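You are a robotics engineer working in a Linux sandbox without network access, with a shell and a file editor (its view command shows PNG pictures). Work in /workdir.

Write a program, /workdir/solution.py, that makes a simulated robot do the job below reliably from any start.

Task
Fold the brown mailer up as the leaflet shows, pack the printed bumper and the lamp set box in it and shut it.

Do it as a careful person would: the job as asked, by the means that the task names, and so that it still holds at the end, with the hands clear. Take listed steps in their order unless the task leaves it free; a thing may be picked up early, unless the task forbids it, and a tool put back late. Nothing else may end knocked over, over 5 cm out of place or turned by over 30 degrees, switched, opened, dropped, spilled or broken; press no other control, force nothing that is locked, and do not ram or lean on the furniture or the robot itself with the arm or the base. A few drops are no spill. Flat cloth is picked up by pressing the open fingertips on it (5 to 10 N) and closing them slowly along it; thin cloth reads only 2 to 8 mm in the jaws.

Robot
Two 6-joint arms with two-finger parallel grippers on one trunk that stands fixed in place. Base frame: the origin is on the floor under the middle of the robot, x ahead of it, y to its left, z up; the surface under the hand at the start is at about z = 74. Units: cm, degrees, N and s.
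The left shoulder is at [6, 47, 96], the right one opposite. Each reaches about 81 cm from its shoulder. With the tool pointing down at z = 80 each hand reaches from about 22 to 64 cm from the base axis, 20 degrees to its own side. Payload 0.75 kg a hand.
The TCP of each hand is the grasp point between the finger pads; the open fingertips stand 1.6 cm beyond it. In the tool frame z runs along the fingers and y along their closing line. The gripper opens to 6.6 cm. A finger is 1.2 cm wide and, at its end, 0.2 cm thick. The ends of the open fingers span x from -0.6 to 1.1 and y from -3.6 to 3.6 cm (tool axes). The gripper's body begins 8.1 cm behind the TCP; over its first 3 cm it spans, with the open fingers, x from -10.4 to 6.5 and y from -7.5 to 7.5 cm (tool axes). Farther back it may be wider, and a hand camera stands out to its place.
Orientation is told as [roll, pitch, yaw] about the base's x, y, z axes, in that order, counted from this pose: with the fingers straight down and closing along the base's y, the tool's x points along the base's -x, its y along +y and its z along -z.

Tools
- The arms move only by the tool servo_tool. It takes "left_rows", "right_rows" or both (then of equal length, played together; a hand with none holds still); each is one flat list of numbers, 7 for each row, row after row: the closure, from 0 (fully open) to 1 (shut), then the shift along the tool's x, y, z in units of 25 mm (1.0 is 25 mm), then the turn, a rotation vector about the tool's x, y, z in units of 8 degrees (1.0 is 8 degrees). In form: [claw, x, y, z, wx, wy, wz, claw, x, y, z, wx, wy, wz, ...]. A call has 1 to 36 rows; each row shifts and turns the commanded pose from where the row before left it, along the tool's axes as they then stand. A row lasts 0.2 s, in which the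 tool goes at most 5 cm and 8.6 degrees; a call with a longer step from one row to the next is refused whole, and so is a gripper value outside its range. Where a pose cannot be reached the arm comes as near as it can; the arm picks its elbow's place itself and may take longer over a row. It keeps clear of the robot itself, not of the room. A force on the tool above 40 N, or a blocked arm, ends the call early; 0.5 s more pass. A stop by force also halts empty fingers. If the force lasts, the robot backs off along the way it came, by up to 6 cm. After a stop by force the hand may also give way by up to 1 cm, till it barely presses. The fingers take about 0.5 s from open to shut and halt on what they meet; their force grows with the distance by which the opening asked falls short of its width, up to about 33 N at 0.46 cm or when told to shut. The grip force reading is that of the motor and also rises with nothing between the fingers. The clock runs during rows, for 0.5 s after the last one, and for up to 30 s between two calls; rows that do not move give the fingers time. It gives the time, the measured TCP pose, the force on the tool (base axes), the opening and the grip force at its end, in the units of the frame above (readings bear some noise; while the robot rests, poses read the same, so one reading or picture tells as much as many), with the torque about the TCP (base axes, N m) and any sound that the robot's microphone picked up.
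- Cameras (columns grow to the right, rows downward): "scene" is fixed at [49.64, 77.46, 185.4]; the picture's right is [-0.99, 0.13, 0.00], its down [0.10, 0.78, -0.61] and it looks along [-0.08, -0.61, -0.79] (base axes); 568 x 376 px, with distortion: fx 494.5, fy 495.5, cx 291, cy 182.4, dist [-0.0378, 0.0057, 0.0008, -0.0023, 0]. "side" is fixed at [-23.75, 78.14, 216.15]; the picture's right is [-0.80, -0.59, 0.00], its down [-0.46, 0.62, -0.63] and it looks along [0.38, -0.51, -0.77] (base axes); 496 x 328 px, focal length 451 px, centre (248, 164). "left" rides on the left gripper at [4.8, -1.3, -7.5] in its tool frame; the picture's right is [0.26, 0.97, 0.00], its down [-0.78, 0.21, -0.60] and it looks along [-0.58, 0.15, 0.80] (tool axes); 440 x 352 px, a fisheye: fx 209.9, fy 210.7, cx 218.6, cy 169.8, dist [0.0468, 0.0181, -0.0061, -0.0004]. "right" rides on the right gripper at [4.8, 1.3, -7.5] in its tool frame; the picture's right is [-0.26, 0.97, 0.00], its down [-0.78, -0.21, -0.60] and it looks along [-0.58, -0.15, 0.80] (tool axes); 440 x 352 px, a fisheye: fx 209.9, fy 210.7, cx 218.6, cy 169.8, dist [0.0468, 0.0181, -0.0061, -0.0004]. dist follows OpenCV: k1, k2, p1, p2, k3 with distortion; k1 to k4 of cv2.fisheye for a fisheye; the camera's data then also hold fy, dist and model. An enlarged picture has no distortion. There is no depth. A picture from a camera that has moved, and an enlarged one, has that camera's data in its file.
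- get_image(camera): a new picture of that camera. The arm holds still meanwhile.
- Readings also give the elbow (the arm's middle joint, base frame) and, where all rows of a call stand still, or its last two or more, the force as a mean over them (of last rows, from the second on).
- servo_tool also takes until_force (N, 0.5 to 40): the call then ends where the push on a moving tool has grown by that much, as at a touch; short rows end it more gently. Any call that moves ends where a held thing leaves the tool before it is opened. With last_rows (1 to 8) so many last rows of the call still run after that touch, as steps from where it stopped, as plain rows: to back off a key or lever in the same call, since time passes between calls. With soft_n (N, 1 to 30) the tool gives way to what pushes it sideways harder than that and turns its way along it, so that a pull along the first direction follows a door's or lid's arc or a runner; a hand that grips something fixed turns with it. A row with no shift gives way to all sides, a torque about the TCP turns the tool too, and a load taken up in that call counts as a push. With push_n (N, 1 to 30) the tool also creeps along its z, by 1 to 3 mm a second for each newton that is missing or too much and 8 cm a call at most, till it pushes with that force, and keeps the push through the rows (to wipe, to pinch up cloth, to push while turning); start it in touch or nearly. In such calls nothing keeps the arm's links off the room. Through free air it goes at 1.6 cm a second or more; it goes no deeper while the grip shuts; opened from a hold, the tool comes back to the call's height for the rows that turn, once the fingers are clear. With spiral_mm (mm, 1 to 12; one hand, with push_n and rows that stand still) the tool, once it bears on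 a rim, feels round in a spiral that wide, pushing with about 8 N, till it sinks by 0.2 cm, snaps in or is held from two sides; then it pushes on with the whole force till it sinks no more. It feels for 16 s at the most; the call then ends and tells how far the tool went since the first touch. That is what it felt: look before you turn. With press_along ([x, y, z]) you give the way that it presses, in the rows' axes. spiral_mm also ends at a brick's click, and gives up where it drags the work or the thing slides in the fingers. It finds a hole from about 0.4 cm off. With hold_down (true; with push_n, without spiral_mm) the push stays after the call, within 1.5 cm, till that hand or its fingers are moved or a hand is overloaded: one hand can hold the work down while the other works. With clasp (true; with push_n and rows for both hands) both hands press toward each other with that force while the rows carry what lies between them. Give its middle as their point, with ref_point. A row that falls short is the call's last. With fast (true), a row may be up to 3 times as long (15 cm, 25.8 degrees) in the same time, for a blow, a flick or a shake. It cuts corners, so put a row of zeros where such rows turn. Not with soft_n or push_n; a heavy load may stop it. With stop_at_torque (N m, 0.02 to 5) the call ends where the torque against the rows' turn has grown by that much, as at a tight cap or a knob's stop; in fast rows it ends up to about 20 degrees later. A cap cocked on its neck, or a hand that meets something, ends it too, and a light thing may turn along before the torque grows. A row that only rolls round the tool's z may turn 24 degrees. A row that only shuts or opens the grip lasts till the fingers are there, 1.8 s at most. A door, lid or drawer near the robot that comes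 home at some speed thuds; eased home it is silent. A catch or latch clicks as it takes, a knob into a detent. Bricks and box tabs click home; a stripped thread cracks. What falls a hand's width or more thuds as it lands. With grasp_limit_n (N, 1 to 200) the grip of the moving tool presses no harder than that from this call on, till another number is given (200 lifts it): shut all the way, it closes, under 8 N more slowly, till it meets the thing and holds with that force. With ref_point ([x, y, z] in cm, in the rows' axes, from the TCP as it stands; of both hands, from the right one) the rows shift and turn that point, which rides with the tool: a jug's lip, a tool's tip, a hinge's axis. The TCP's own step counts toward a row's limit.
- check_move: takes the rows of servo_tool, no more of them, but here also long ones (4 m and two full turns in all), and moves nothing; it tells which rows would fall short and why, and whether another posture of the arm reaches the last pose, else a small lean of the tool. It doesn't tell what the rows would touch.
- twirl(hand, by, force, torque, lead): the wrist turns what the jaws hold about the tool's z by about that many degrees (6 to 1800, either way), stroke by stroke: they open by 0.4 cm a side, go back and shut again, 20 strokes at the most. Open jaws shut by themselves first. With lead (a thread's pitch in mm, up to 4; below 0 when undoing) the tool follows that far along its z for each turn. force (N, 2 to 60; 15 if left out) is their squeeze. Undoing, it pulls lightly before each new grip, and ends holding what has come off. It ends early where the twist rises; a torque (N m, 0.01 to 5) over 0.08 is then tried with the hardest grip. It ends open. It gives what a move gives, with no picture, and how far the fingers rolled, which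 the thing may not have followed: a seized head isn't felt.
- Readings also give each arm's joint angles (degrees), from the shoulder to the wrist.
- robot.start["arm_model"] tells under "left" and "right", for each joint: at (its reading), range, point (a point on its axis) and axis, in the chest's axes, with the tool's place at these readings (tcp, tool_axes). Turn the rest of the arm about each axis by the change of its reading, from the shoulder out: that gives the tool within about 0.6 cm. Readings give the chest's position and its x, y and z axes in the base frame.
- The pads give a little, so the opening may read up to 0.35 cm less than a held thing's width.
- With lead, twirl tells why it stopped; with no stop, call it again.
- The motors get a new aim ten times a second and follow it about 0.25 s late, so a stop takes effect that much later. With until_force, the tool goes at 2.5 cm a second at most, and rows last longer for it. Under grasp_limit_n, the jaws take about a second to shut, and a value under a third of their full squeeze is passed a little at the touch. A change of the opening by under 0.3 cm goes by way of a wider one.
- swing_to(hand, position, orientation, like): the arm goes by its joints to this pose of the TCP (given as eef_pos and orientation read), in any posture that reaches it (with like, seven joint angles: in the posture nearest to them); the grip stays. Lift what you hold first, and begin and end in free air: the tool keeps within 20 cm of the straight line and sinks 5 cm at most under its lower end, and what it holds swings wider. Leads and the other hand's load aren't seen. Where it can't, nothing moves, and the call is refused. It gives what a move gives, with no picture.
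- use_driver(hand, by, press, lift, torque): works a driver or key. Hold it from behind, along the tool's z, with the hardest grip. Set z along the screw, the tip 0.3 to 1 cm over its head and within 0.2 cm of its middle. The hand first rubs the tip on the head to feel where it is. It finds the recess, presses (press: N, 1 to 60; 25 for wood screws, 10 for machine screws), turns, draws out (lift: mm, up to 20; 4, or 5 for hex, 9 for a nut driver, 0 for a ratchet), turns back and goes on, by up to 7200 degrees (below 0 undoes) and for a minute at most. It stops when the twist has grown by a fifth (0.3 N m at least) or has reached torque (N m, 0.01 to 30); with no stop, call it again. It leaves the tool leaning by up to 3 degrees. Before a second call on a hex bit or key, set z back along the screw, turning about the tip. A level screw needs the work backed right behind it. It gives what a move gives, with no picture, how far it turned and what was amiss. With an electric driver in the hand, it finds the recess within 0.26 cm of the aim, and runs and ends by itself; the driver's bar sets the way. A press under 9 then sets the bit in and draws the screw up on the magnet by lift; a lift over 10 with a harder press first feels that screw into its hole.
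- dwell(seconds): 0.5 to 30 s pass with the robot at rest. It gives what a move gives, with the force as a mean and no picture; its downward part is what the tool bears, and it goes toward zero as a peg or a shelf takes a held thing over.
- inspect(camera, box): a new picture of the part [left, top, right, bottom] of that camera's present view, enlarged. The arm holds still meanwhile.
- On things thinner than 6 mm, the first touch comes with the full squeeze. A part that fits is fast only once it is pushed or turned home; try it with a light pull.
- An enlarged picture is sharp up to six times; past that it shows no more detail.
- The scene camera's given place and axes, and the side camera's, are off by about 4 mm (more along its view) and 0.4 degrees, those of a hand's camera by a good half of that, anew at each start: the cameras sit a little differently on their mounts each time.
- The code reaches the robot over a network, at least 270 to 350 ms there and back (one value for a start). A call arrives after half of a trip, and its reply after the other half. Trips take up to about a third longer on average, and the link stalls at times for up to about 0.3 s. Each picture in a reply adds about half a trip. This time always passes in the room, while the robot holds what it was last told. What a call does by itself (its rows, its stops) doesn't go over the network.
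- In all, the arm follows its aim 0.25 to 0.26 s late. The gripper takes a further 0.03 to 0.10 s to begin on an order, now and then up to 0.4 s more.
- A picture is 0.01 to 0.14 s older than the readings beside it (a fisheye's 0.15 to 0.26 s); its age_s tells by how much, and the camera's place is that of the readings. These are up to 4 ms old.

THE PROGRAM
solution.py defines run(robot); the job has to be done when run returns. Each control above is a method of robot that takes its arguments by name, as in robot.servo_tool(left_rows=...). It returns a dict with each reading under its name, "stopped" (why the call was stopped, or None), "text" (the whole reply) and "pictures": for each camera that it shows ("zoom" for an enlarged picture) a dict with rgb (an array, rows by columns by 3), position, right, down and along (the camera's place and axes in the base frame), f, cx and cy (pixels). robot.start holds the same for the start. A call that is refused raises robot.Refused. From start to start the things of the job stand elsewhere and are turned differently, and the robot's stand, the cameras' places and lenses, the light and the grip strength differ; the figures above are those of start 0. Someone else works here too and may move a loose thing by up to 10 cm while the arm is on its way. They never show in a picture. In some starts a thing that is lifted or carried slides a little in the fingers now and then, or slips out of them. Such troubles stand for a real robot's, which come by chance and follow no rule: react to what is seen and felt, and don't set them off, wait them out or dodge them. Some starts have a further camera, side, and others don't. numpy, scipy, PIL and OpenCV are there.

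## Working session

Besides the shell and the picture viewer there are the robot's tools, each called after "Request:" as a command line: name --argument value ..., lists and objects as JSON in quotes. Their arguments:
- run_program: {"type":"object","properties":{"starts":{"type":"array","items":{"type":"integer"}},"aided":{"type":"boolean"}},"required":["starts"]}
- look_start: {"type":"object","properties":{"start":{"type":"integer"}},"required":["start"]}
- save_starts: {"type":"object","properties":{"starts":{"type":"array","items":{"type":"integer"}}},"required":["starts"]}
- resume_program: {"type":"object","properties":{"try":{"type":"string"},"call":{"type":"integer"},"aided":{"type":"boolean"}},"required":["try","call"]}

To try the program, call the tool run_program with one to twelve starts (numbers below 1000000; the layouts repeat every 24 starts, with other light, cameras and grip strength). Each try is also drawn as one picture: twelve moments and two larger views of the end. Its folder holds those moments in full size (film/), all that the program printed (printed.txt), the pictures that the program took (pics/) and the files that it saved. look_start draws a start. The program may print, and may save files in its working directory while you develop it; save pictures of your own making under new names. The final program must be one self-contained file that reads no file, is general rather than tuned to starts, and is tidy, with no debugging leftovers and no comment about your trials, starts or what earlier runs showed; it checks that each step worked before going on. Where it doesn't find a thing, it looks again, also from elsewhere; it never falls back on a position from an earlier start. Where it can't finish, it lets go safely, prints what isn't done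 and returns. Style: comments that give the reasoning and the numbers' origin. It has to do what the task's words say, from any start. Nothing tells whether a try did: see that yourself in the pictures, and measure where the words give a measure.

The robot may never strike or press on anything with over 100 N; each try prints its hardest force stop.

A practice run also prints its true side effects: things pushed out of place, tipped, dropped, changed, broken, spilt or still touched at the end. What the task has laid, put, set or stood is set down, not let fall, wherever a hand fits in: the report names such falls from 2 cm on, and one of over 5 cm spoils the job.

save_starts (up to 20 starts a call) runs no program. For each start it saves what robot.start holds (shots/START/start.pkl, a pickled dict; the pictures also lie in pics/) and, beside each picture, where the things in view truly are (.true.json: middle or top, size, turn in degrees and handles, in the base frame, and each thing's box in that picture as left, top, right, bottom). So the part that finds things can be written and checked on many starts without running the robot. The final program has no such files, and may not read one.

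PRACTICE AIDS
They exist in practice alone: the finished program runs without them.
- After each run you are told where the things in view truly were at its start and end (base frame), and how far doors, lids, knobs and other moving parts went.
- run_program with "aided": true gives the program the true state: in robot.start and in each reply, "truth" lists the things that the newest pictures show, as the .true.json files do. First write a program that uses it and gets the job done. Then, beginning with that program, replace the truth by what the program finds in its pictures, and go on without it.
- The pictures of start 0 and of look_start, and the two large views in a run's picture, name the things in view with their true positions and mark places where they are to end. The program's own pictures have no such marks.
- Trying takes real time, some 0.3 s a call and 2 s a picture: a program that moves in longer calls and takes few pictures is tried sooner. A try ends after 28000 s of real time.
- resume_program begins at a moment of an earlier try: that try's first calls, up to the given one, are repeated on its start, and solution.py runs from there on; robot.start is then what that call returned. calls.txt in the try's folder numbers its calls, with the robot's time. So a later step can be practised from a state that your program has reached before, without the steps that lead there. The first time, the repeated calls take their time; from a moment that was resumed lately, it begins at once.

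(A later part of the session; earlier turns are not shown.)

Request:
run_program --starts '[0,19,11,30,46,45,33,38,32,40]' --aided true

```text
start 0: the program ran to its end; ended at 922 s after 462 calls; force stops 0; side effects: none; picture: runs/070_start0/film.png
truly, at the start (base frame, cm): brown mailer middle [40.6, -0.1, 74.1], turned -122.0 degrees; printed bumper middle [41.0, 29.3, 74.8], turned 50.0 degrees; brown mailer inside top [40.9, -0.3, 74.3], turned -122.0 degrees; lamp set box middle [45.5, -32.8, 74.9], turned -176.0 degrees; brown mailer right back ear middle [41.6, -13.4, 74.1], turned to 0.0 degrees (shut 90.0, open 0.0); brown mailer right wall top middle [32.7, -12.8, 74.1], turned to -0.0 degrees (shut 90.0, open 0.0); brown mailer right inner wall middle [31.0, -15.5, 74.1], turned to -0.0 degrees (shut 90.0, open 0.0); brown mailer right outer wall middle [34.4, -10.0, 74.1], turned to -0.0 degrees (shut 90.0, open 0.0); brown mailer right lid wing middle [49.0, -16.8, 74.1], turned to 0.0 degrees (shut 90.0, open 0.0); brown mailer right front ear middle [28.2, -5.0, 74.1], turned to -0.0 degrees (shut 90.0, open 0.0); brown mailer back wall middle [47.4, -4.3, 74.1], turned to -0.0 degrees (shut 90.0, open 0.0); brown mailer lid middle [54.1, -8.5, 74.1], turned to -0.0 degrees (shut 90.0, open 0.0); brown mailer left front ear middle [39.5, 13.2, 74.1], turned to -0.0 degrees (shut 90.0, open 0.0); brown mailer front wall middle [33.8, 4.2, 74.1], turned to 0.0 degrees (shut 90.0, open 0.0); brown mailer tuck flap middle [60.5, -12.4, 74.1], turned to -0.0 degrees (shut 90.0, open 0.0); brown mailer left outer wall middle [46.8, 9.9, 74.1], turned to -0.0 degrees (shut 90.0, open 0.0)
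truly, at the end (base frame, cm): brown mailer middle [37.4, -0.5, 74.1], turned -89.0 degrees; printed bumper middle [35.9, -0.7, 75.1], turned -93.0 degrees; brown mailer inside top [37.8, -0.5, 74.3], turned -89.0 degrees; lamp set box middle [39.5, -3.1, 75.2], turned -91.0 degrees; brown mailer left wall top middle [37.2, 8.0, 80.0], turned to 81.5 degrees (shut 90.0, open 0.0); brown mailer left outer wall middle [37.2, 8.3, 77.1], turned to 89.6 degrees (shut 90.0, open 0.0); brown mailer left lid wing middle [37.1, 7.1, 78.2], turned to 93.1 degrees (shut 90.0, open 0.0); brown mailer right wall top middle [37.6, -9.0, 80.0], turned to 80.5 degrees (shut 90.0, open 0.0); brown mailer right outer wall middle [37.6, -9.4, 77.1], turned to 89.6 degrees (shut 90.0, open 0.0); brown mailer right lid wing middle [37.4, -7.8, 78.2], turned to 100.4 degrees (shut 90.0, open 0.0); brown mailer right inner wall middle [37.6, -8.7, 77.2], turned to 98.7 degrees (shut 90.0, open 0.0); brown mailer lid middle [37.4, -0.5, 80.3], turned to 85.0 degrees (shut 90.0, open 0.0); brown mailer tuck flap middle [32.5, -0.6, 78.0], turned to 94.3 degrees (shut 90.0, open 0.0); brown mailer front wall middle [32.2, -0.6, 77.0], turned to 89.3 degrees (shut 90.0, open 0.0); brown mailer back wall middle [42.5, -0.4, 77.1], turned to 91.3 degrees (shut 90.0, open 0.0); beadlock ring middle [40.5, 47.5, 74.3], turned -90.0 degrees
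truly, parts that move: brown mailer right back ear turns from 90 (shut) to 0 (open) degrees: 0 at the start, -28.1 to 172 on the way, 89.9 at the end; brown mailer right wall top turns from 90 (shut) to 0 (open) degrees: -0 at the start, -1.2 to 97.7 on the way, 80.5 at the end; brown mailer right inner wall turns from 90 (shut) to 0 (open) degrees: -0 at the start, -0 to 108.5 on the way, 98.7 at the end; brown mailer right outer wall turns from 90 (shut) to 0 (open) degrees: -0 at the start, -23.8 to 90.8 on the way, 89.6 at the end; brown mailer right lid wing turns from 90 (shut) to 0 (open) degrees: 0 at the start, 0 to 172 on the way, 100.4 at the end; brown mailer right front ear turns from 90 (shut) to 0 (open) degrees: -0 at the start, -8.2 to 172 on the way, 89.5 at the end; brown mailer back wall turns from 90 (shut) to 0 (open) degrees: -0 at the start, -0 to 148.3 on the way, 91.3 at the end; brown mailer lid turns from 90 (shut) to 0 (open) degrees: -0 at the start, -54.2 to 85.1 on the way, 85 at the end

start 19: the program ran to its end; ended at 882 s after 431 calls; force stops 0; side effects: none; picture: runs/070_start19/film.png
truly, at the start (base frame, cm): brown mailer middle [46.2, 12.6, 74.1], turned -176.0 degrees; printed bumper middle [43.4, 37.0, 74.8], turned 115.0 degrees; brown mailer inside top [46.2, 12.2, 74.3], turned -176.0 degrees; lamp set box middle [57.8, -23.7, 74.9], turned -38.0 degrees; brown mailer right lid wing middle [37.5, -4.1, 74.1], turned to 0.0 degrees (shut 90.0, open 0.0); brown mailer right back ear middle [36.0, 3.9, 74.1], turned to 0.0 degrees (shut 90.0, open 0.0); brown mailer tuck flap middle [47.8, -10.8, 74.1], turned to -0.0 degrees (shut 90.0, open 0.0); brown mailer lid middle [47.3, -3.3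, 74.1], turned to -0.0 degrees (shut 90.0, open 0.0); brown mailer back wall middle [46.7, 4.5, 74.1], turned to -0.0 degrees (shut 90.0, open 0.0); brown mailer right outer wall middle [34.4, 11.7, 74.1], turned to -0.0 degrees (shut 90.0, open 0.0); brown mailer right wall top middle [31.2, 11.5, 74.1], turned to -0.0 degrees (shut 90.0, open 0.0); brown mailer right inner wall middle [28.1, 11.3, 74.1], turned to -0.0 degrees (shut 90.0, open 0.0); brown mailer left lid wing middle [57.1, -2.7, 74.1], turned to 0.0 degrees (shut 90.0, open 0.0); brown mailer right front ear middle [34.9, 19.7, 74.1], turned to -0.0 degrees (shut 90.0, open 0.0); brown mailer left back ear middle [57.4, 5.4, 74.1], turned to 0.0 degrees (shut 90.0, open 0.0); brown mailer front wall middle [45.6, 20.6, 74.1], turned to 0.0 degrees (shut 90.0, open 0.0)
truly, at the end (base frame, cm): brown mailer middle [38.3, -0.2, 74.1], turned -90.0 degrees; printed bumper middle [36.6, -0.2, 75.1], turned 87.0 degrees; lamp set box middle [40.6, -2.6, 75.2], turned 88.0 degrees; brown mailer left wall top middle [38.3, 8.3, 80.0], turned to 80.5 degrees (shut 90.0, open 0.0); brown mailer left outer wall middle [38.3, 8.6, 77.1], turned to 89.6 degrees (shut 90.0, open 0.0); brown mailer right wall top middle [38.3, -8.7, 80.0], turned to 82.8 degrees (shut 90.0, open 0.0); brown mailer left inner wall middle [38.3, 7.9, 77.2], turned to 98.7 degrees (shut 90.0, open 0.0); brown mailer left lid wing middle [38.4, 7.4, 77.6], turned to 91.5 degrees (shut 90.0, open 0.0); brown mailer left front ear middle [35.4, 8.3, 76.9], turned to 89.5 degrees (shut 90.0, open 0.0); brown mailer right outer wall middle [38.3, -9.1, 77.1], turned to 89.6 degrees (shut 90.0, open 0.0); brown mailer right inner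 wall middle [38.3, -8.4, 77.2], turned to 96.4 degrees (shut 90.0, open 0.0); brown mailer right lid wing middle [38.4, -7.6, 77.6], turned to 99.8 degrees (shut 90.0, open 0.0); brown mailer lid middle [38.3, -0.2, 79.7], turned to 91.3 degrees (shut 90.0, open 0.0); brown mailer tuck flap middle [33.4, -0.2, 76.9], turned to 88.3 degrees (shut 90.0, open 0.0); brown mailer back wall middle [43.4, -0.2, 77.1], turned to 91.3 degrees (shut 90.0, open 0.0); brown mailer front wall middle [33.1, -0.2, 77.0], turned to 89.0 degrees (shut 90.0, open 0.0)
truly, parts that move: brown mailer right lid wing turns from 90 (shut) to 0 (open) degrees: 0 at the start, 0 to 172 on the way, 99.8 at the end; brown mailer right back ear turns from 90 (shut) to 0 (open) degrees: 0 at the start, -30 to 172 on the way, 91.2 at the end; brown mailer tuck flap turns from 90 (shut) to 0 (open) degrees: -0 at the start, -0.9 to 116.3 on the way, 88.3 at the end; brown mailer lid turns from 90 (shut) to 0 (open) degrees: -0 at the start, -54.5 to 91.3 on the way, 91.3 at the end; brown mailer back wall turns from 90 (shut) to 0 (open) degrees: -0 at the start, -0 to 148.8 on the way, 91.3 at the end; brown mailer right outer wall turns from 90 (shut) to 0 (open) degrees: -0 at the start, -14.3 to 90.7 on the way, 89.6 at the end; brown mailer right wall top turns from 90 (shut) to 0 (open) degrees: -0 at the start, -2.4 to 98.3 on the way, 82.8 at the end; brown mailer right inner wall turns from 90 (shut) to 0 (open) degrees: -0 at the start, -0 to 108.9 on the way, 96.4 at the end

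start 11: the program ran to its end; ended at 932 s after 460 calls; force stops 1, the hardest at 40 N; side effects: none; picture: runs/070_start11/film.png
truly, at the start (base frame, cm): brown mailer middle [32.3, 1.4, 74.1], turned -124.0 degrees; printed bumper middle [27.7, 26.2, 74.8], turned 129.0 degrees; brown mailer inside top [32.6, 1.2, 74.3], turned -124.0 degrees; lamp set box middle [44.2, -27.2, 74.9], turned -113.0 degrees; brown mailer left wall top middle [40.6, 13.9, 74.1], turned to -0.0 degrees (shut 90.0, open 0.0); brown mailer left outer wall middle [38.8, 11.2, 74.1], turned to -0.0 degrees (shut 90.0, open 0.0); brown mailer left inner wall middle [42.4, 16.5, 74.1], turned to -0.0 degrees (shut 90.0, open 0.0); brown mailer left front ear middle [31.7, 14.7, 74.1], turned to -0.0 degrees (shut 90.0, open 0.0); brown mailer left back ear middle [44.8, 6.0, 74.1], turned to 0.0 degrees (shut 90.0, open 0.0); brown mailer front wall middle [25.6, 5.9, 74.1], turned to 0.0 degrees (shut 90.0, open 0.0); brown mailer back wall middle [39.0, -3.1, 74.1], turned to -0.0 degrees (shut 90.0, open 0.0); brown mailer left lid wing middle [51.0, 0.7, 74.1], turned to 0.0 degrees (shut 90.0, open 0.0); brown mailer right back ear middle [32.9, -11.9, 74.1], turned to 0.0 degrees (shut 90.0, open 0.0); brown mailer lid middle [45.5, -7.4, 74.1], turned to -0.0 degrees (shut 90.0, open 0.0); brown mailer right lid wing middle [40.1, -15.6, 74.1], turned to 0.0 degrees (shut 90.0, open 0.0); brown mailer right outer wall middle [25.8, -8.4, 74.1], turned to -0.0 degrees (shut 90.0, open 0.0)
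truly, at the end (base frame, cm): brown mailer middle [36.9, -0.2, 74.1], turned -85.0 degrees; printed bumper middle [35.4, -0.1, 75.1], turned 94.0 degrees; lamp set box middle [39.1, -2.3, 75.2], turned -87.0 degrees; brown mailer left wall top middle [36.1, 8.3, 80.0], turned to 80.4 degrees (shut 90.0, open 0.0); brown mailer left outer wall middle [36.0, 8.6, 77.1], turned to 89.6 degrees (shut 90.0, open 0.0); brown mailer left back ear middle [38.9, 8.6, 76.9], turned to 89.5 degrees (shut 90.0, open 0.0); brown mailer left inner wall middle [36.1, 7.9, 77.2], turned to 98.7 degrees (shut 90.0, open 0.0); brown mailer left lid wing middle [36.2, 7.3, 77.6], turned to 94.0 degrees (shut 90.0, open 0.0); brown mailer right wall top middle [37.7, -8.7, 80.0], turned to 89.1 degrees (shut 90.0, open 0.0); brown mailer left front ear middle [33.1, 8.0, 77.0], turned to 89.5 degrees (shut 90.0, open 0.0); brown mailer right front ear middle [34.7, -8.9, 77.0], turned to 89.9 degrees (shut 90.0, open 0.0); brown mailer right outer wall middle [37.7, -9.0, 77.1], turned to 89.5 degrees (shut 90.0, open 0.0); brown mailer right lid wing middle [37.7, -7.9, 77.6], turned to 89.1 degrees (shut 90.0, open 0.0); brown mailer right inner wall middle [37.6, -8.3, 77.1], turned to 90.2 degrees (shut 90.0, open 0.0); brown mailer lid middle [36.9, -0.2, 79.7], turned to 91.2 degrees (shut 90.0, open 0.0); brown mailer back wall middle [41.9, 0.3, 77.1], turned to 91.3 degrees (shut 90.0, open 0.0)
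truly, parts that move: brown mailer left wall top turns from 90 (shut) to 0 (open) degrees: -0 at the start, -0.9 to 98.1 on the way, 80.4 at the end; brown mailer left outer wall turns from 90 (shut) to 0 (open) degrees: -0 at the start, -0 to 90.8 on the way, 89.6 at the end; brown mailer left inner wall turns from 90 (shut) to 0 (open) degrees: -0 at the start, -0 to 109.8 on the way, 98.7 at the end; brown mailer left front ear turns from 90 (shut) to 0 (open) degrees: -0 at the start, -37.3 to 172 on the way, 89.5 at the end; brown mailer left back ear turns from 90 (shut) to 0 (open) degrees: 0 at the start, -75.1 to 172 on the way, 89.5 at the end; brown mailer front wall turns from 90 (shut) to 0 (open) degrees: 0 at the start, -0.1 to 140 on the way, 88.9 at the end; brown mailer back wall turns from 90 (shut) to 0 (open) degrees: -0 at the start, -0.1 to 148 on the way, 91.3 at the end; brown mailer left lid wing turns from 90 (shut) to 0 (open) degrees: 0 at the start, 0 to 172 on the way, 94 at the end

start 30: the program ran to its end; ended at 1017 s after 495 calls; force stops 1, the hardest at 40 N; side effects: none; picture: runs/070_start30/film.png
truly, at the start (base frame, cm): brown mailer middle [37.9, 1.3, 74.1], turned -96.0 degrees; printed bumper middle [34.1, 37.5, 74.8], turned 142.0 degrees; brown mailer inside top [38.3, 1.3, 74.3], turned -96.0 degrees; lamp set box middle [33.5, -26.6, 74.9], turned -78.0 degrees; brown mailer right outer wall middle [36.7, -10.4, 74.1], turned to -0.0 degrees (shut 90.0, open 0.0); brown mailer right wall top middle [36.3, -13.6, 74.1], turned to -0.0 degrees (shut 90.0, open 0.0); brown mailer right front ear middle [28.9, -8.6, 74.1], turned to -0.0 degrees (shut 90.0, open 0.0); brown mailer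 right inner wall middle [36.0, -16.7, 74.1], turned to -0.0 degrees (shut 90.0, open 0.0); brown mailer right back ear middle [44.6, -10.2, 74.1], turned to 0.0 degrees (shut 90.0, open 0.0); brown mailer front wall middle [29.9, 2.1, 74.1], turned to 0.0 degrees (shut 90.0, open 0.0); brown mailer left inner wall middle [39.7, 19.3, 74.1], turned to -0.0 degrees (shut 90.0, open 0.0); brown mailer left wall top middle [39.4, 16.2, 74.1], turned to -0.0 degrees (shut 90.0, open 0.0); brown mailer left outer wall middle [39.1, 13.0, 74.1], turned to -0.0 degrees (shut 90.0, open 0.0); brown mailer left front ear middle [31.1, 12.8, 74.1], turned to -0.0 degrees (shut 90.0, open 0.0); brown mailer back wall middle [45.9, 0.5, 74.1], turned to -0.0 degrees (shut 90.0, open 0.0); brown mailer right lid wing middle [52.8, -10.1, 74.1], turned to 0.0 degrees (shut 90.0, open 0.0)
truly, at the end (base frame, cm): brown mailer middle [39.8, 0.3, 74.1], turned -94.0 degrees; printed bumper middle [37.5, -0.2, 75.1], turned 84.0 degrees; lamp set box middle [41.4, -2.5, 75.2], turned -93.0 degrees; brown mailer left wall top middle [40.5, 8.8, 80.0], turned to 82.3 degrees (shut 90.0, open 0.0); brown mailer left lid wing middle [40.1, 7.6, 81.2], turned to 100.4 degrees (shut 90.0, open 0.0); brown mailer left outer wall middle [40.5, 9.1, 77.1], turned to 89.6 degrees (shut 90.0, open 0.0); brown mailer left inner wall middle [40.4, 8.4, 77.2], turned to 96.9 degrees (shut 90.0, open 0.0); brown mailer right wall top middle [39.2, -8.2, 80.0], turned to 81.3 degrees (shut 90.0, open 0.0); brown mailer right lid wing middle [39.0, -7.0, 81.2], turned to 99.9 degrees (shut 90.0, open 0.0); brown mailer tuck flap middle [34.2, 0.7, 85.4], turned to 42.8 degrees (shut 90.0, open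 0.0); brown mailer right outer wall middle [39.2, -8.5, 77.1], turned to 89.6 degrees (shut 90.0, open 0.0); brown mailer right inner wall middle [39.2, -7.8, 77.2], turned to 97.9 degrees (shut 90.0, open 0.0); brown mailer lid middle [40.8, 0.2, 82.8], turned to 53.3 degrees (shut 90.0, open 0.0); brown mailer front wall middle [34.8, 0.7, 77.0], turned to 91.3 degrees (shut 90.0, open 0.0); brown mailer back wall middle [44.9, -0.1, 77.1], turned to 91.3 degrees (shut 90.0, open 0.0); beadlock ring middle [35.5, 52.5, 74.3], turned -90.0 degrees
truly, parts that move: brown mailer right outer wall turns from 90 (shut) to 0 (open) degrees: -0 at the start, -4.4 to 90.7 on the way, 89.6 at the end; brown mailer right wall top turns from 90 (shut) to 0 (open) degrees: -0 at the start, -0.5 to 95.8 on the way, 81.3 at the end; brown mailer right front ear turns from 90 (shut) to 0 (open) degrees: -0 at the start, -4.6 to 172 on the way, 89.5 at the end; brown mailer right inner wall turns from 90 (shut) to 0 (open) degrees: -0 at the start, -0 to 109.6 on the way, 97.9 at the end; brown mailer right back ear turns from 90 (shut) to 0 (open) degrees: 0 at the start, -19.7 to 172 on the way, 91.1 at the end; brown mailer front wall turns from 90 (shut) to 0 (open) degrees: 0 at the start, 0 to 138.1 on the way, 91.3 at the end; brown mailer left inner wall turns from 90 (shut) to 0 (open) degrees: -0 at the start, -0 to 108.8 on the way, 96.9 at the end; brown mailer left wall top turns from 90 (shut) to 0 (open) degrees: -0 at the start, -0 to 95.3 on the way, 82.3 at the end

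start 46: the program ran to its end; ended at 1005 s after 492 calls; force stops 0; side effects: none; picture: runs/070_start46/film.png
truly, at the start (base frame, cm): brown mailer middle [36.4, -5.0, 74.1], turned -85.0 degrees; printed bumper middle [44.6, 24.8, 74.8], turned -161.0 degrees; brown mailer inside top [36.8, -5.0, 74.3], turned -85.0 degrees; lamp set box middle [45.7, -35.9, 74.9], turned 173.0 degrees; brown mailer right wall top middle [37.7, -19.9, 74.1], turned to -0.0 degrees (shut 90.0, open 0.0); brown mailer right inner wall middle [38.0, -23.1, 74.1], turned to -0.0 degrees (shut 90.0, open 0.0); brown mailer left inner wall middle [34.8, 13.1, 74.1], turned to -0.0 degrees (shut 90.0, open 0.0); brown mailer right outer wall middle [37.4, -16.7, 74.1], turned to -0.0 degrees (shut 90.0, open 0.0); brown mailer left wall top middle [35.1, 9.9, 74.1], turned to -0.0 degrees (shut 90.0, open 0.0); brown mailer left outer wall middle [35.4, 6.7, 74.1], turned to -0.0 degrees (shut 90.0, open 0.0); brown mailer right front ear middle [29.5, -16.4, 74.1], turned to -0.0 degrees (shut 90.0, open 0.0); brown mailer left front ear middle [27.6, 5.0, 74.1], turned to -0.0 degrees (shut 90.0, open 0.0); brown mailer right back ear middle [45.2, -15.0, 74.1], turned to 0.0 degrees (shut 90.0, open 0.0); brown mailer left back ear middle [43.4, 6.4, 74.1], turned to 0.0 degrees (shut 90.0, open 0.0); brown mailer front wall middle [28.4, -5.7, 74.1], turned to 0.0 degrees (shut 90.0, open 0.0); brown mailer back wall middle [44.5, -4.3, 74.1], turned to -0.0 degrees (shut 90.0, open 0.0)
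truly, at the end (base frame, cm): brown mailer middle [46.2, -1.9, 74.1], turned -116.0 degrees; printed bumper middle [43.6, -1.0, 75.1], turned 64.0 degrees; lamp set box middle [46.4, -5.7, 75.2], turned -121.0 degrees; brown mailer right wall top middle [42.4, -9.6, 80.0], turned to 82.8 degrees (shut 90.0, open 0.0); brown mailer right lid wing middle [42.7, -8.4, 81.2], turned to 99.4 degrees (shut 90.0, open 0.0); brown mailer right outer wall middle [42.2, -9.9, 77.1], turned to 89.6 degrees (shut 90.0, open 0.0); brown mailer tuck flap middle [41.2, 0.5, 84.9], turned to 52.9 degrees (shut 90.0, open 0.0); brown mailer right inner wall middle [42.6, -9.2, 77.2], turned to 96.5 degrees (shut 90.0, open 0.0); brown mailer left lid wing middle [49.2, 4.8, 81.2], turned to 99.5 degrees (shut 90.0, open 0.0); brown mailer left wall top middle [50.0, 5.7, 80.0], turned to 82.0 degrees (shut 90.0, open 0.0); brown mailer left outer wall middle [50.1, 6.0, 77.1], turned to 89.6 degrees (shut 90.0, open 0.0); brown mailer front wall middle [41.6, 0.3, 77.0], turned to 91.3 degrees (shut 90.0, open 0.0); brown mailer lid middle [47.1, -2.4, 82.8], turned to 53.6 degrees (shut 90.0, open 0.0); beadlock ring middle [40.5, 42.5, 74.3], turned -90.0 degrees; brown mailer back wall middle [50.8, -4.2, 77.1], turned to 91.1 degrees (shut 90.0, open 0.0); centre cap middle [32.5, 44.5, 74.5], turned -90.0 degrees
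truly, parts that move: brown mailer right wall top turns from 90 (shut) to 0 (open) degrees: -0 at the start, -0.5 to 97.9 on the way, 82.8 at the end; brown mailer right inner wall turns from 90 (shut) to 0 (open) degrees: -0 at the start, -0 to 108.3 on the way, 96.5 at the end; brown mailer left inner wall turns from 90 (shut) to 0 (open) degrees: -0 at the start, -0 to 108.5 on the way, 97.2 at the end; brown mailer right outer wall turns from 90 (shut) to 0 (open) degrees: -0 at the start, -13.5 to 90.8 on the way, 89.6 at the end; brown mailer left wall top turns from 90 (shut) to 0 (open) degrees: -0 at the start, -0 to 98.4 on the way, 82 at the end; brown mailer left outer wall turns from 90 (shut) to 0 (open) degrees: -0 at the start, -0 to 90.5 on the way, 89.6 at the end; brown mailer right front ear turns from 90 (shut) to 0 (open) degrees: -0 at the start, -6.7 to 172 on the way, 89.5 at the end; brown mailer left front ear turns from 90 (shut) to 0 (open) degrees: -0 at the start, -39 to 172 on the way, 89.5 at the end

start 45: the program ran to its end; ended at 867 s after 433 calls; force stops 0; side effects: none; picture: runs/070_start45/film.png
truly, at the start (base frame, cm): brown mailer middle [34.4, 7.7, 74.1], turned -93.0 degrees; printed bumper middle [42.8, 48.3, 74.8], turned 20.0 degrees; brown mailer inside top [34.8, 7.7, 74.3], turned -93.0 degrees; lamp set box middle [38.8, -25.7, 74.9], turned -124.0 degrees; brown mailer left wall top middle [35.1, 22.7, 74.1], turned to -0.0 degrees (shut 90.0, open 0.0); brown mailer left inner wall middle [35.2, 25.8, 74.1], turned to -0.0 degrees (shut 90.0, open 0.0); brown mailer left outer wall middle [34.9, 19.4, 74.1], turned to -0.0 degrees (shut 90.0, open 0.0); brown mailer right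 outer wall middle [33.8, -4.0, 74.1], turned to -0.0 degrees (shut 90.0, open 0.0); brown mailer right wall top middle [33.7, -7.3, 74.1], turned to -0.0 degrees (shut 90.0, open 0.0); brown mailer left front ear middle [27.0, 18.8, 74.1], turned to -0.0 degrees (shut 90.0, open 0.0); brown mailer right back ear middle [41.8, -3.4, 74.1], turned to 0.0 degrees (shut 90.0, open 0.0); brown mailer right inner wall middle [33.5, -10.4, 74.1], turned to -0.0 degrees (shut 90.0, open 0.0); brown mailer left back ear middle [42.8, 18.0, 74.1], turned to 0.0 degrees (shut 90.0, open 0.0); brown mailer right front ear middle [26.0, -2.7, 74.1], turned to -0.0 degrees (shut 90.0, open 0.0); brown mailer back wall middle [42.4, 7.3, 74.1], turned to -0.0 degrees (shut 90.0, open 0.0); brown mailer front wall middle [26.4, 8.1, 74.1], turned to 0.0 degrees (shut 90.0, open 0.0)
truly, at the end (base frame, cm): brown mailer middle [37.7, -0.8, 74.1], turned -90.0 degrees; printed bumper middle [36.2, -0.9, 75.1], turned -92.0 degrees; brown mailer inside top [38.1, -0.8, 74.3], turned -90.0 degrees; lamp set box middle [40.0, -3.2, 75.2], turned -90.0 degrees; brown mailer left wall top middle [37.7, 7.7, 80.0], turned to 82.0 degrees (shut 90.0, open 0.0); brown mailer left outer wall middle [37.7, 8.0, 77.1], turned to 89.6 degrees (shut 90.0, open 0.0); brown mailer left inner wall middle [37.7, 7.3, 77.2], turned to 97.2 degrees (shut 90.0, open 0.0); brown mailer right wall top middle [37.7, -9.3, 80.0], turned to 83.6 degrees (shut 90.0, open 0.0); brown mailer left lid wing middle [37.8, 6.8, 77.6], turned to 93.2 degrees (shut 90.0, open 0.0); brown mailer right front ear middle [34.8, -9.3, 76.9], turned to 89.9 degrees (shut 90.0, open 0.0); brown mailer right outer wall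 middle [37.7, -9.7, 77.1], turned to 89.6 degrees (shut 90.0, open 0.0); brown mailer right inner wall middle [37.7, -9.0, 77.2], turned to 95.7 degrees (shut 90.0, open 0.0); brown mailer right lid wing middle [37.8, -8.2, 77.6], turned to 99.3 degrees (shut 90.0, open 0.0); brown mailer lid middle [37.8, -0.8, 79.7], turned to 91.3 degrees (shut 90.0, open 0.0); brown mailer tuck flap middle [32.8, -0.8, 76.9], turned to 88.3 degrees (shut 90.0, open 0.0); brown mailer front wall middle [32.5, -0.8, 77.0], turned to 89.0 degrees (shut 90.0, open 0.0)
truly, parts that move: brown mailer left wall top turns from 90 (shut) to 0 (open) degrees: -0 at the start, -2.5 to 98.6 on the way, 82 at the end; brown mailer left inner wall turns from 90 (shut) to 0 (open) degrees: -0 at the start, -0 to 104.1 on the way, 97.2 at the end; brown mailer left outer wall turns from 90 (shut) to 0 (open) degrees: -0 at the start, -0 to 90.8 on the way, 89.6 at the end; brown mailer right outer wall turns from 90 (shut) to 0 (open) degrees: -0 at the start, -7.7 to 91 on the way, 89.6 at the end; brown mailer right wall top turns from 90 (shut) to 0 (open) degrees: -0 at the start, -1.3 to 97.9 on the way, 83.6 at the end; brown mailer left front ear turns from 90 (shut) to 0 (open) degrees: -0 at the start, -38.8 to 172 on the way, 89.5 at the end; brown mailer right back ear turns from 90 (shut) to 0 (open) degrees: 0 at the start, -21.2 to 172 on the way, 91.1 at the end; brown mailer right inner wall turns from 90 (shut) to 0 (open) degrees: -0 at the start, -0 to 101.2 on the way, 95.7 at the end

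start 33: the program ran to its end; ended at 929 s after 457 calls; force stops 0; side effects: none; picture: runs/070_start33/film.png
truly, at the start (base frame, cm): brown mailer middle [37.9, -11.2, 74.1], turned -86.0 degrees; printed bumper middle [49.3, 27.1, 74.8], turned 28.0 degrees; brown mailer inside top [38.3, -11.2, 74.3], turned -86.0 degrees; lamp set box middle [38.9, -43.6, 74.9], turned 179.0 degrees; brown mailer left inner wall middle [36.7, 6.9, 74.1], turned to -0.0 degrees (shut 90.0, open 0.0); brown mailer left wall top middle [36.9, 3.8, 74.1], turned to -0.0 degrees (shut 90.0, open 0.0); brown mailer left outer wall middle [37.1, 0.5, 74.1], turned to -0.0 degrees (shut 90.0, open 0.0); brown mailer left front ear middle [29.3, -1.0, 74.1], turned to -0.0 degrees (shut 90.0, open 0.0); brown mailer left back ear middle [45.1, 0.0, 74.1], turned to 0.0 degrees (shut 90.0, open 0.0); brown mailer right wall top middle [38.9, -26.2, 74.1], turned to -0.0 degrees (shut 90.0, open 0.0); brown mailer right inner wall middle [39.1, -29.3, 74.1], turned to -0.0 degrees (shut 90.0, open 0.0); brown mailer right outer wall middle [38.7, -22.9, 74.1], turned to -0.0 degrees (shut 90.0, open 0.0); brown mailer right back ear middle [46.5, -21.4, 74.1], turned to 0.0 degrees (shut 90.0, open 0.0); brown mailer right front ear middle [30.7, -22.4, 74.1], turned to -0.0 degrees (shut 90.0, open 0.0); brown mailer front wall middle [29.9, -11.7, 74.1], turned to 0.0 degrees (shut 90.0, open 0.0); brown mailer left lid wing middle [53.2, -0.4, 74.1], turned to 0.0 degrees (shut 90.0, open 0.0)
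truly, at the end (base frame, cm): brown mailer middle [38.3, -0.3, 74.1], turned -90.0 degrees; printed bumper middle [37.0, -0.2, 75.1], turned -92.0 degrees; lamp set box middle [40.5, -2.6, 75.2], turned -93.0 degrees; brown mailer left wall top middle [38.3, 8.2, 80.0], turned to 86.2 degrees (shut 90.0, open 0.0); brown mailer left outer wall middle [38.3, 8.5, 77.1], turned to 89.5 degrees (shut 90.0, open 0.0); brown mailer left front ear middle [35.3, 8.2, 77.0], turned to 89.4 degrees (shut 90.0, open 0.0); brown mailer left inner wall middle [38.3, 7.8, 77.2], turned to 93.1 degrees (shut 90.0, open 0.0); brown mailer left lid wing middle [38.4, 7.2, 77.6], turned to 94.6 degrees (shut 90.0, open 0.0); brown mailer right wall top middle [38.3, -8.9, 80.0], turned to 87.3 degrees (shut 90.0, open 0.0); brown mailer right outer wall middle [38.3, -9.2, 77.1], turned to 89.5 degrees (shut 90.0, open 0.0); brown mailer right inner wall middle [38.3, -8.5, 77.2], turned to 92.0 degrees (shut 90.0, open 0.0); brown mailer right lid wing middle [38.4, -8.1, 77.6], turned to 89.1 degrees (shut 90.0, open 0.0); brown mailer lid middle [38.3, -0.3, 79.7], turned to 91.3 degrees (shut 90.0, open 0.0); brown mailer tuck flap middle [33.4, -0.3, 76.9], turned to 88.3 degrees (shut 90.0, open 0.0); brown mailer front wall middle [33.1, -0.3, 77.0], turned to 88.3 degrees (shut 90.0, open 0.0); beadlock ring middle [35.5, 37.5, 74.3], turned -90.0 degrees
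truly, parts that move: brown mailer left inner wall turns from 90 (shut) to 0 (open) degrees: -0 at the start, -0 to 108.8 on the way, 93.1 at the end; brown mailer left wall top turns from 90 (shut) to 0 (open) degrees: -0 at the start, -1.1 to 94.3 on the way, 86.2 at the end; brown mailer left outer wall turns from 90 (shut) to 0 (open) degrees: -0 at the start, -0 to 90.5 on the way, 89.5 at the end; brown mailer left front ear turns from 90 (shut) to 0 (open) degrees: -0 at the start, -40.7 to 172 on the way, 89.4 at the end; brown mailer left back ear turns from 90 (shut) to 0 (open) degrees: 0 at the start, -75.4 to 172 on the way, 89.5 at the end; brown mailer right wall top turns from 90 (shut) to 0 (open) degrees: -0 at the start, -1.5 to 94.7 on the way, 87.3 at the end; brown mailer right inner wall turns from 90 (shut) to 0 (open) degrees: -0 at the start, -0 to 101.1 on the way, 92 at the end; brown mailer right outer wall turns from 90 (shut) to 0 (open) degrees: -0 at the start, -4.5 to 90.8 on the way, 89.5 at the end

start 38: the program ran to its end; ended at 896 s after 434 calls; force stops 0; side effects: none; picture: runs/070_start38/film.png
truly, at the start (base frame, cm): brown mailer middle [35.6, -12.5, 74.1], turned -100.0 degrees; printed bumper middle [40.7, 13.5, 74.8], turned 171.0 degrees; brown mailer inside top [36.0, -12.6, 74.3], turned -100.0 degrees; lamp set box middle [53.9, -33.5, 74.9], turned 38.0 degrees; brown mailer right back ear middle [41.5, -24.5, 74.1], turned to 0.0 degrees (shut 90.0, open 0.0); brown mailer right wall top middle [32.9, -27.3, 74.1], turned to -0.0 degrees (shut 90.0, open 0.0); brown mailer right outer wall middle [33.5, -24.1, 74.1], turned to -0.0 degrees (shut 90.0, open 0.0); brown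 mailer right inner wall middle [32.4, -30.4, 74.1], turned to -0.0 degrees (shut 90.0, open 0.0); brown mailer left inner wall middle [38.8, 5.3, 74.1], turned to -0.0 degrees (shut 90.0, open 0.0); brown mailer left wall top middle [38.3, 2.2, 74.1], turned to -0.0 degrees (shut 90.0, open 0.0); brown mailer left outer wall middle [37.7, -1.0, 74.1], turned to -0.0 degrees (shut 90.0, open 0.0); brown mailer right lid wing middle [49.6, -25.0, 74.1], turned to 0.0 degrees (shut 90.0, open 0.0); brown mailer left front ear middle [29.7, -0.6, 74.1], turned to -0.0 degrees (shut 90.0, open 0.0); brown mailer right front ear middle [25.9, -21.7, 74.1], turned to -0.0 degrees (shut 90.0, open 0.0); brown mailer back wall middle [43.5, -14.0, 74.1], turned to -0.0 degrees (shut 90.0, open 0.0); brown mailer left back ear middle [45.3, -3.4, 74.1], turned to 0.0 degrees (shut 90.0, open 0.0)
truly, at the end (base frame, cm): brown mailer middle [37.4, -0.4, 74.1], turned -89.0 degrees; printed bumper middle [35.8, -0.4, 75.1], turned 87.0 degrees; brown mailer inside top [37.8, -0.4, 74.3], turned -89.0 degrees; lamp set box middle [39.7, -3.5, 75.2], turned 90.0 degrees; brown mailer left wall top middle [37.2, 8.1, 80.0], turned to 84.9 degrees (shut 90.0, open 0.0); brown mailer left outer wall middle [37.2, 8.5, 77.1], turned to 89.5 degrees (shut 90.0, open 0.0); brown mailer left inner wall middle [37.3, 7.8, 77.2], turned to 94.4 degrees (shut 90.0, open 0.0); brown mailer left lid wing middle [37.4, 7.3, 77.6], turned to 90.2 degrees (shut 90.0, open 0.0); brown mailer left front ear middle [34.2, 8.1, 77.0], turned to 89.5 degrees (shut 90.0, open 0.0); brown mailer right wall top middle [37.5, -8.9, 80.0], turned to 82.2 degrees (shut 90.0, open 0.0); brown mailer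 right front ear middle [34.5, -8.9, 77.0], turned to 89.7 degrees (shut 90.0, open 0.0); brown mailer right outer wall middle [37.5, -9.2, 77.1], turned to 89.6 degrees (shut 90.0, open 0.0); brown mailer right inner wall middle [37.5, -8.5, 77.2], turned to 97.0 degrees (shut 90.0, open 0.0); brown mailer right lid wing middle [37.6, -7.7, 77.7], turned to 100.0 degrees (shut 90.0, open 0.0); brown mailer lid middle [37.4, -0.4, 79.7], turned to 91.2 degrees (shut 90.0, open 0.0); brown mailer tuck flap middle [32.5, -0.4, 77.0], turned to 88.3 degrees (shut 90.0, open 0.0)
truly, parts that move: brown mailer right back ear turns from 90 (shut) to 0 (open) degrees: 0 at the start, -26.5 to 172 on the way, 89.7 at the end; brown mailer right wall top turns from 90 (shut) to 0 (open) degrees: -0 at the start, -0.5 to 97.2 on the way, 82.2 at the end; brown mailer right outer wall turns from 90 (shut) to 0 (open) degrees: -0 at the start, -10.4 to 90.7 on the way, 89.6 at the end; brown mailer right inner wall turns from 90 (shut) to 0 (open) degrees: -0 at the start, -0 to 110.2 on the way, 97 at the end; brown mailer left inner wall turns from 90 (shut) to 0 (open) degrees: -0 at the start, -0 to 99.7 on the way, 94.4 at the end; brown mailer left wall top turns from 90 (shut) to 0 (open) degrees: -0 at the start, -1.7 to 97.3 on the way, 84.9 at the end; brown mailer left outer wall turns from 90 (shut) to 0 (open) degrees: -0 at the start, -0 to 90.8 on the way, 89.5 at the end; brown mailer right lid wing turns from 90 (shut) to 0 (open) degrees: 0 at the start, 0 to 172 on the way, 100 at the end

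start 32: the program ran to its end; ended at 870 s after 440 calls; force stops 0; side effects: none; picture: runs/070_start32/film.png
truly, at the start (base frame, cm): brown mailer middle [32.1, 0.4, 74.1], turned -82.0 degrees; printed bumper middle [38.3, 27.6, 74.8], turned -68.0 degrees; brown mailer inside top [32.4, 0.4, 74.3], turned -82.0 degrees; lamp set box middle [27.7, -26.8, 74.9], turned -139.0 degrees; brown mailer left back ear middle [38.4, 12.1, 74.1], turned to 0.0 degrees (shut 90.0, open 0.0); brown mailer left wall top middle [30.0, 15.2, 74.1], turned to -0.0 degrees (shut 90.0, open 0.0); brown mailer left lid wing middle [46.5, 12.3, 74.1], turned to 0.0 degrees (shut 90.0, open 0.0); brown mailer left inner wall middle [29.5, 18.3, 74.1], turned to -0.0 degrees (shut 90.0, open 0.0); brown mailer left outer wall middle [30.4, 12.0, 74.1], turned to -0.0 degrees (shut 90.0, open 0.0); brown mailer back wall middle [40.0, 1.5, 74.1], turned to -0.0 degrees (shut 90.0, open 0.0); brown mailer lid middle [47.8, 2.6, 74.1], turned to -0.0 degrees (shut 90.0, open 0.0); brown mailer left front ear middle [22.7, 9.9, 74.1], turned to -0.0 degrees (shut 90.0, open 0.0); brown mailer right wall top middle [34.1, -14.5, 74.1], turned to -0.0 degrees (shut 90.0, open 0.0); brown mailer right inner wall middle [34.6, -17.6, 74.1], turned to -0.0 degrees (shut 90.0, open 0.0); brown mailer right outer wall middle [33.7, -11.3, 74.1], turned to -0.0 degrees (shut 90.0, open 0.0); brown mailer right front ear middle [25.7, -11.4, 74.1], turned to -0.0 degrees (shut 90.0, open 0.0)
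truly, at the end (base frame, cm): brown mailer middle [37.9, -0.6, 74.1], turned -88.0 degrees; printed bumper middle [36.3, -0.5, 75.1], turned -90.0 degrees; lamp set box middle [40.2, -2.9, 75.2], turned -90.0 degrees; brown mailer left wall top middle [37.6, 7.9, 80.0], turned to 81.6 degrees (shut 90.0, open 0.0); brown mailer left outer wall middle [37.6, 8.3, 77.1], turned to 89.6 degrees (shut 90.0, open 0.0); brown mailer left inner wall middle [37.6, 7.6, 77.2], turned to 97.6 degrees (shut 90.0, open 0.0); brown mailer left lid wing middle [37.7, 7.0, 77.6], turned to 93.1 degrees (shut 90.0, open 0.0); brown mailer left front ear middle [34.7, 7.8, 76.9], turned to 89.4 degrees (shut 90.0, open 0.0); brown mailer right wall top middle [38.2, -9.1, 80.0], turned to 83.4 degrees (shut 90.0, open 0.0); brown mailer left back ear middle [40.4, 8.0, 76.9], turned to 89.5 degrees (shut 90.0, open 0.0); brown mailer right front ear middle [35.2, -9.2, 76.9], turned to 89.8 degrees (shut 90.0, open 0.0); brown mailer right outer wall middle [38.2, -9.4, 77.1], turned to 89.6 degrees (shut 90.0, open 0.0); brown mailer right inner wall middle [38.1, -8.7, 77.2], turned to 95.9 degrees (shut 90.0, open 0.0); brown mailer right lid wing middle [38.2, -7.9, 77.6], turned to 99.3 degrees (shut 90.0, open 0.0); brown mailer right back ear middle [41.0, -9.0, 76.9], turned to 89.8 degrees (shut 90.0, open 0.0); brown mailer lid middle [37.9, -0.6, 79.7], turned to 91.3 degrees (shut 90.0, open 0.0)
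truly, parts that move: brown mailer left back ear turns from 90 (shut) to 0 (open) degrees: 0 at the start, -74.6 to 172 on the way, 89.5 at the end; brown mailer left wall top turns from 90 (shut) to 0 (open) degrees: -0 at the start, -0 to 97.6 on the way, 81.6 at the end; brown mailer left lid wing turns from 90 (shut) to 0 (open) degrees: 0 at the start, 0 to 172 on the way, 93.1 at the end; brown mailer left inner wall turns from 90 (shut) to 0 (open) degrees: -0 at the start, -0 to 109.9 on the way, 97.6 at the end; brown mailer left outer wall turns from 90 (shut) to 0 (open) degrees: -0 at the start, -0 to 90.7 on the way, 89.6 at the end; brown mailer back wall turns from 90 (shut) to 0 (open) degrees: -0 at the start, -0 to 146.5 on the way, 91.3 at the end; brown mailer lid turns from 90 (shut) to 0 (open) degrees: -0 at the start, -53.4 to 91.3 on the way, 91.3 at the end; brown mailer left front ear turns from 90 (shut) to 0 (open) degrees: -0 at the start, -39.2 to 172 on the way, 89.4 at the end

start 40: the program ran to its end; ended at 914 s after 452 calls; force stops 1, the hardest at 40 N; side effects: none; picture: runs/070_start40/film.png
truly, at the start (base frame, cm): brown mailer middle [35.7, -4.7, 74.1], turned -77.0 degrees; printed bumper middle [40.4, 25.1, 74.8], turned 143.0 degrees; brown mailer inside top [36.1, -4.6, 74.3], turned -77.0 degrees; lamp set box middle [45.6, -32.2, 74.9], turned -17.0 degrees; brown mailer left outer wall middle [33.0, 6.8, 74.1], turned to -0.0 degrees (shut 90.0, open 0.0); brown mailer left wall top middle [32.3, 9.9, 74.1], turned to -0.0 degrees (shut 90.0, open 0.0); brown mailer left inner wall middle [31.6, 13.0, 74.1], turned to -0.0 degrees (shut 90.0, open 0.0); brown mailer left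 back ear middle [41.0, 7.6, 74.1], turned to 0.0 degrees (shut 90.0, open 0.0); brown mailer left front ear middle [25.6, 4.0, 74.1], turned to -0.0 degrees (shut 90.0, open 0.0); brown mailer back wall middle [43.6, -2.8, 74.1], turned to -0.0 degrees (shut 90.0, open 0.0); brown mailer left lid wing middle [49.0, 8.5, 74.1], turned to 0.0 degrees (shut 90.0, open 0.0); brown mailer right front ear middle [30.4, -16.9, 74.1], turned to -0.0 degrees (shut 90.0, open 0.0); brown mailer front wall middle [27.9, -6.5, 74.1], turned to 0.0 degrees (shut 90.0, open 0.0); brown mailer right outer wall middle [38.4, -16.1, 74.1], turned to -0.0 degrees (shut 90.0, open 0.0); brown mailer right wall top middle [39.1, -19.3, 74.1], turned to -0.0 degrees (shut 90.0, open 0.0); brown mailer right inner wall middle [39.8, -22.3, 74.1], turned to -0.0 degrees (shut 90.0, open 0.0)
truly, at the end (base frame, cm): brown mailer middle [38.6, -0.7, 74.1], turned -91.0 degrees; printed bumper middle [37.1, -0.1, 75.1], turned 88.0 degrees; lamp set box middle [40.4, -3.5, 75.2], turned 86.0 degrees; brown mailer left wall top middle [38.7, 7.8, 80.0], turned to 84.3 degrees (shut 90.0, open 0.0); brown mailer left outer wall middle [38.7, 8.1, 77.1], turned to 89.5 degrees (shut 90.0, open 0.0); brown mailer left inner wall middle [38.7, 7.4, 77.2], turned to 95.0 degrees (shut 90.0, open 0.0); brown mailer right wall top middle [38.5, -9.2, 80.0], turned to 85.0 degrees (shut 90.0, open 0.0); brown mailer left lid wing middle [38.8, 6.8, 77.6], turned to 95.3 degrees (shut 90.0, open 0.0); brown mailer right front ear middle [35.5, -9.2, 76.9], turned to 89.8 degrees (shut 90.0, open 0.0); brown mailer right outer wall middle [38.5, -9.6, 77.1], turned to 89.6 degrees (shut 90.0, open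 0.0); brown mailer right inner wall middle [38.5, -8.8, 77.2], turned to 94.2 degrees (shut 90.0, open 0.0); brown mailer right lid wing middle [38.6, -8.0, 77.6], turned to 100.0 degrees (shut 90.0, open 0.0); brown mailer lid middle [38.6, -0.7, 79.7], turned to 91.3 degrees (shut 90.0, open 0.0); brown mailer tuck flap middle [33.7, -0.7, 76.9], turned to 88.3 degrees (shut 90.0, open 0.0); brown mailer front wall middle [33.4, -0.6, 77.0], turned to 89.0 degrees (shut 90.0, open 0.0); brown mailer back wall middle [43.7, -0.8, 77.1], turned to 91.3 degrees (shut 90.0, open 0.0)
truly, parts that move: brown mailer left outer wall turns from 90 (shut) to 0 (open) degrees: -0 at the start, -0 to 90.9 on the way, 89.5 at the end; brown mailer left wall top turns from 90 (shut) to 0 (open) degrees: -0 at the start, -0 to 97.4 on the way, 84.3 at the end; brown mailer left inner wall turns from 90 (shut) to 0 (open) degrees: -0 at the start, -0.1 to 106.6 on the way, 95 at the end; brown mailer left back ear turns from 90 (shut) to 0 (open) degrees: 0 at the start, -75 to 172 on the way, 89.5 at the end; brown mailer left front ear turns from 90 (shut) to 0 (open) degrees: -0 at the start, -37.4 to 172 on the way, 89.5 at the end; brown mailer back wall turns from 90 (shut) to 0 (open) degrees: -0 at the start, -0 to 147.7 on the way, 91.3 at the end; brown mailer left lid wing turns from 90 (shut) to 0 (open) degrees: 0 at the start, 0 to 172 on the way, 95.3 at the end; brown mailer right front ear turns from 90 (shut) to 0 (open) degrees: -0 at the start, -6.7 to 172 on the way, 89.8 at the end
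```

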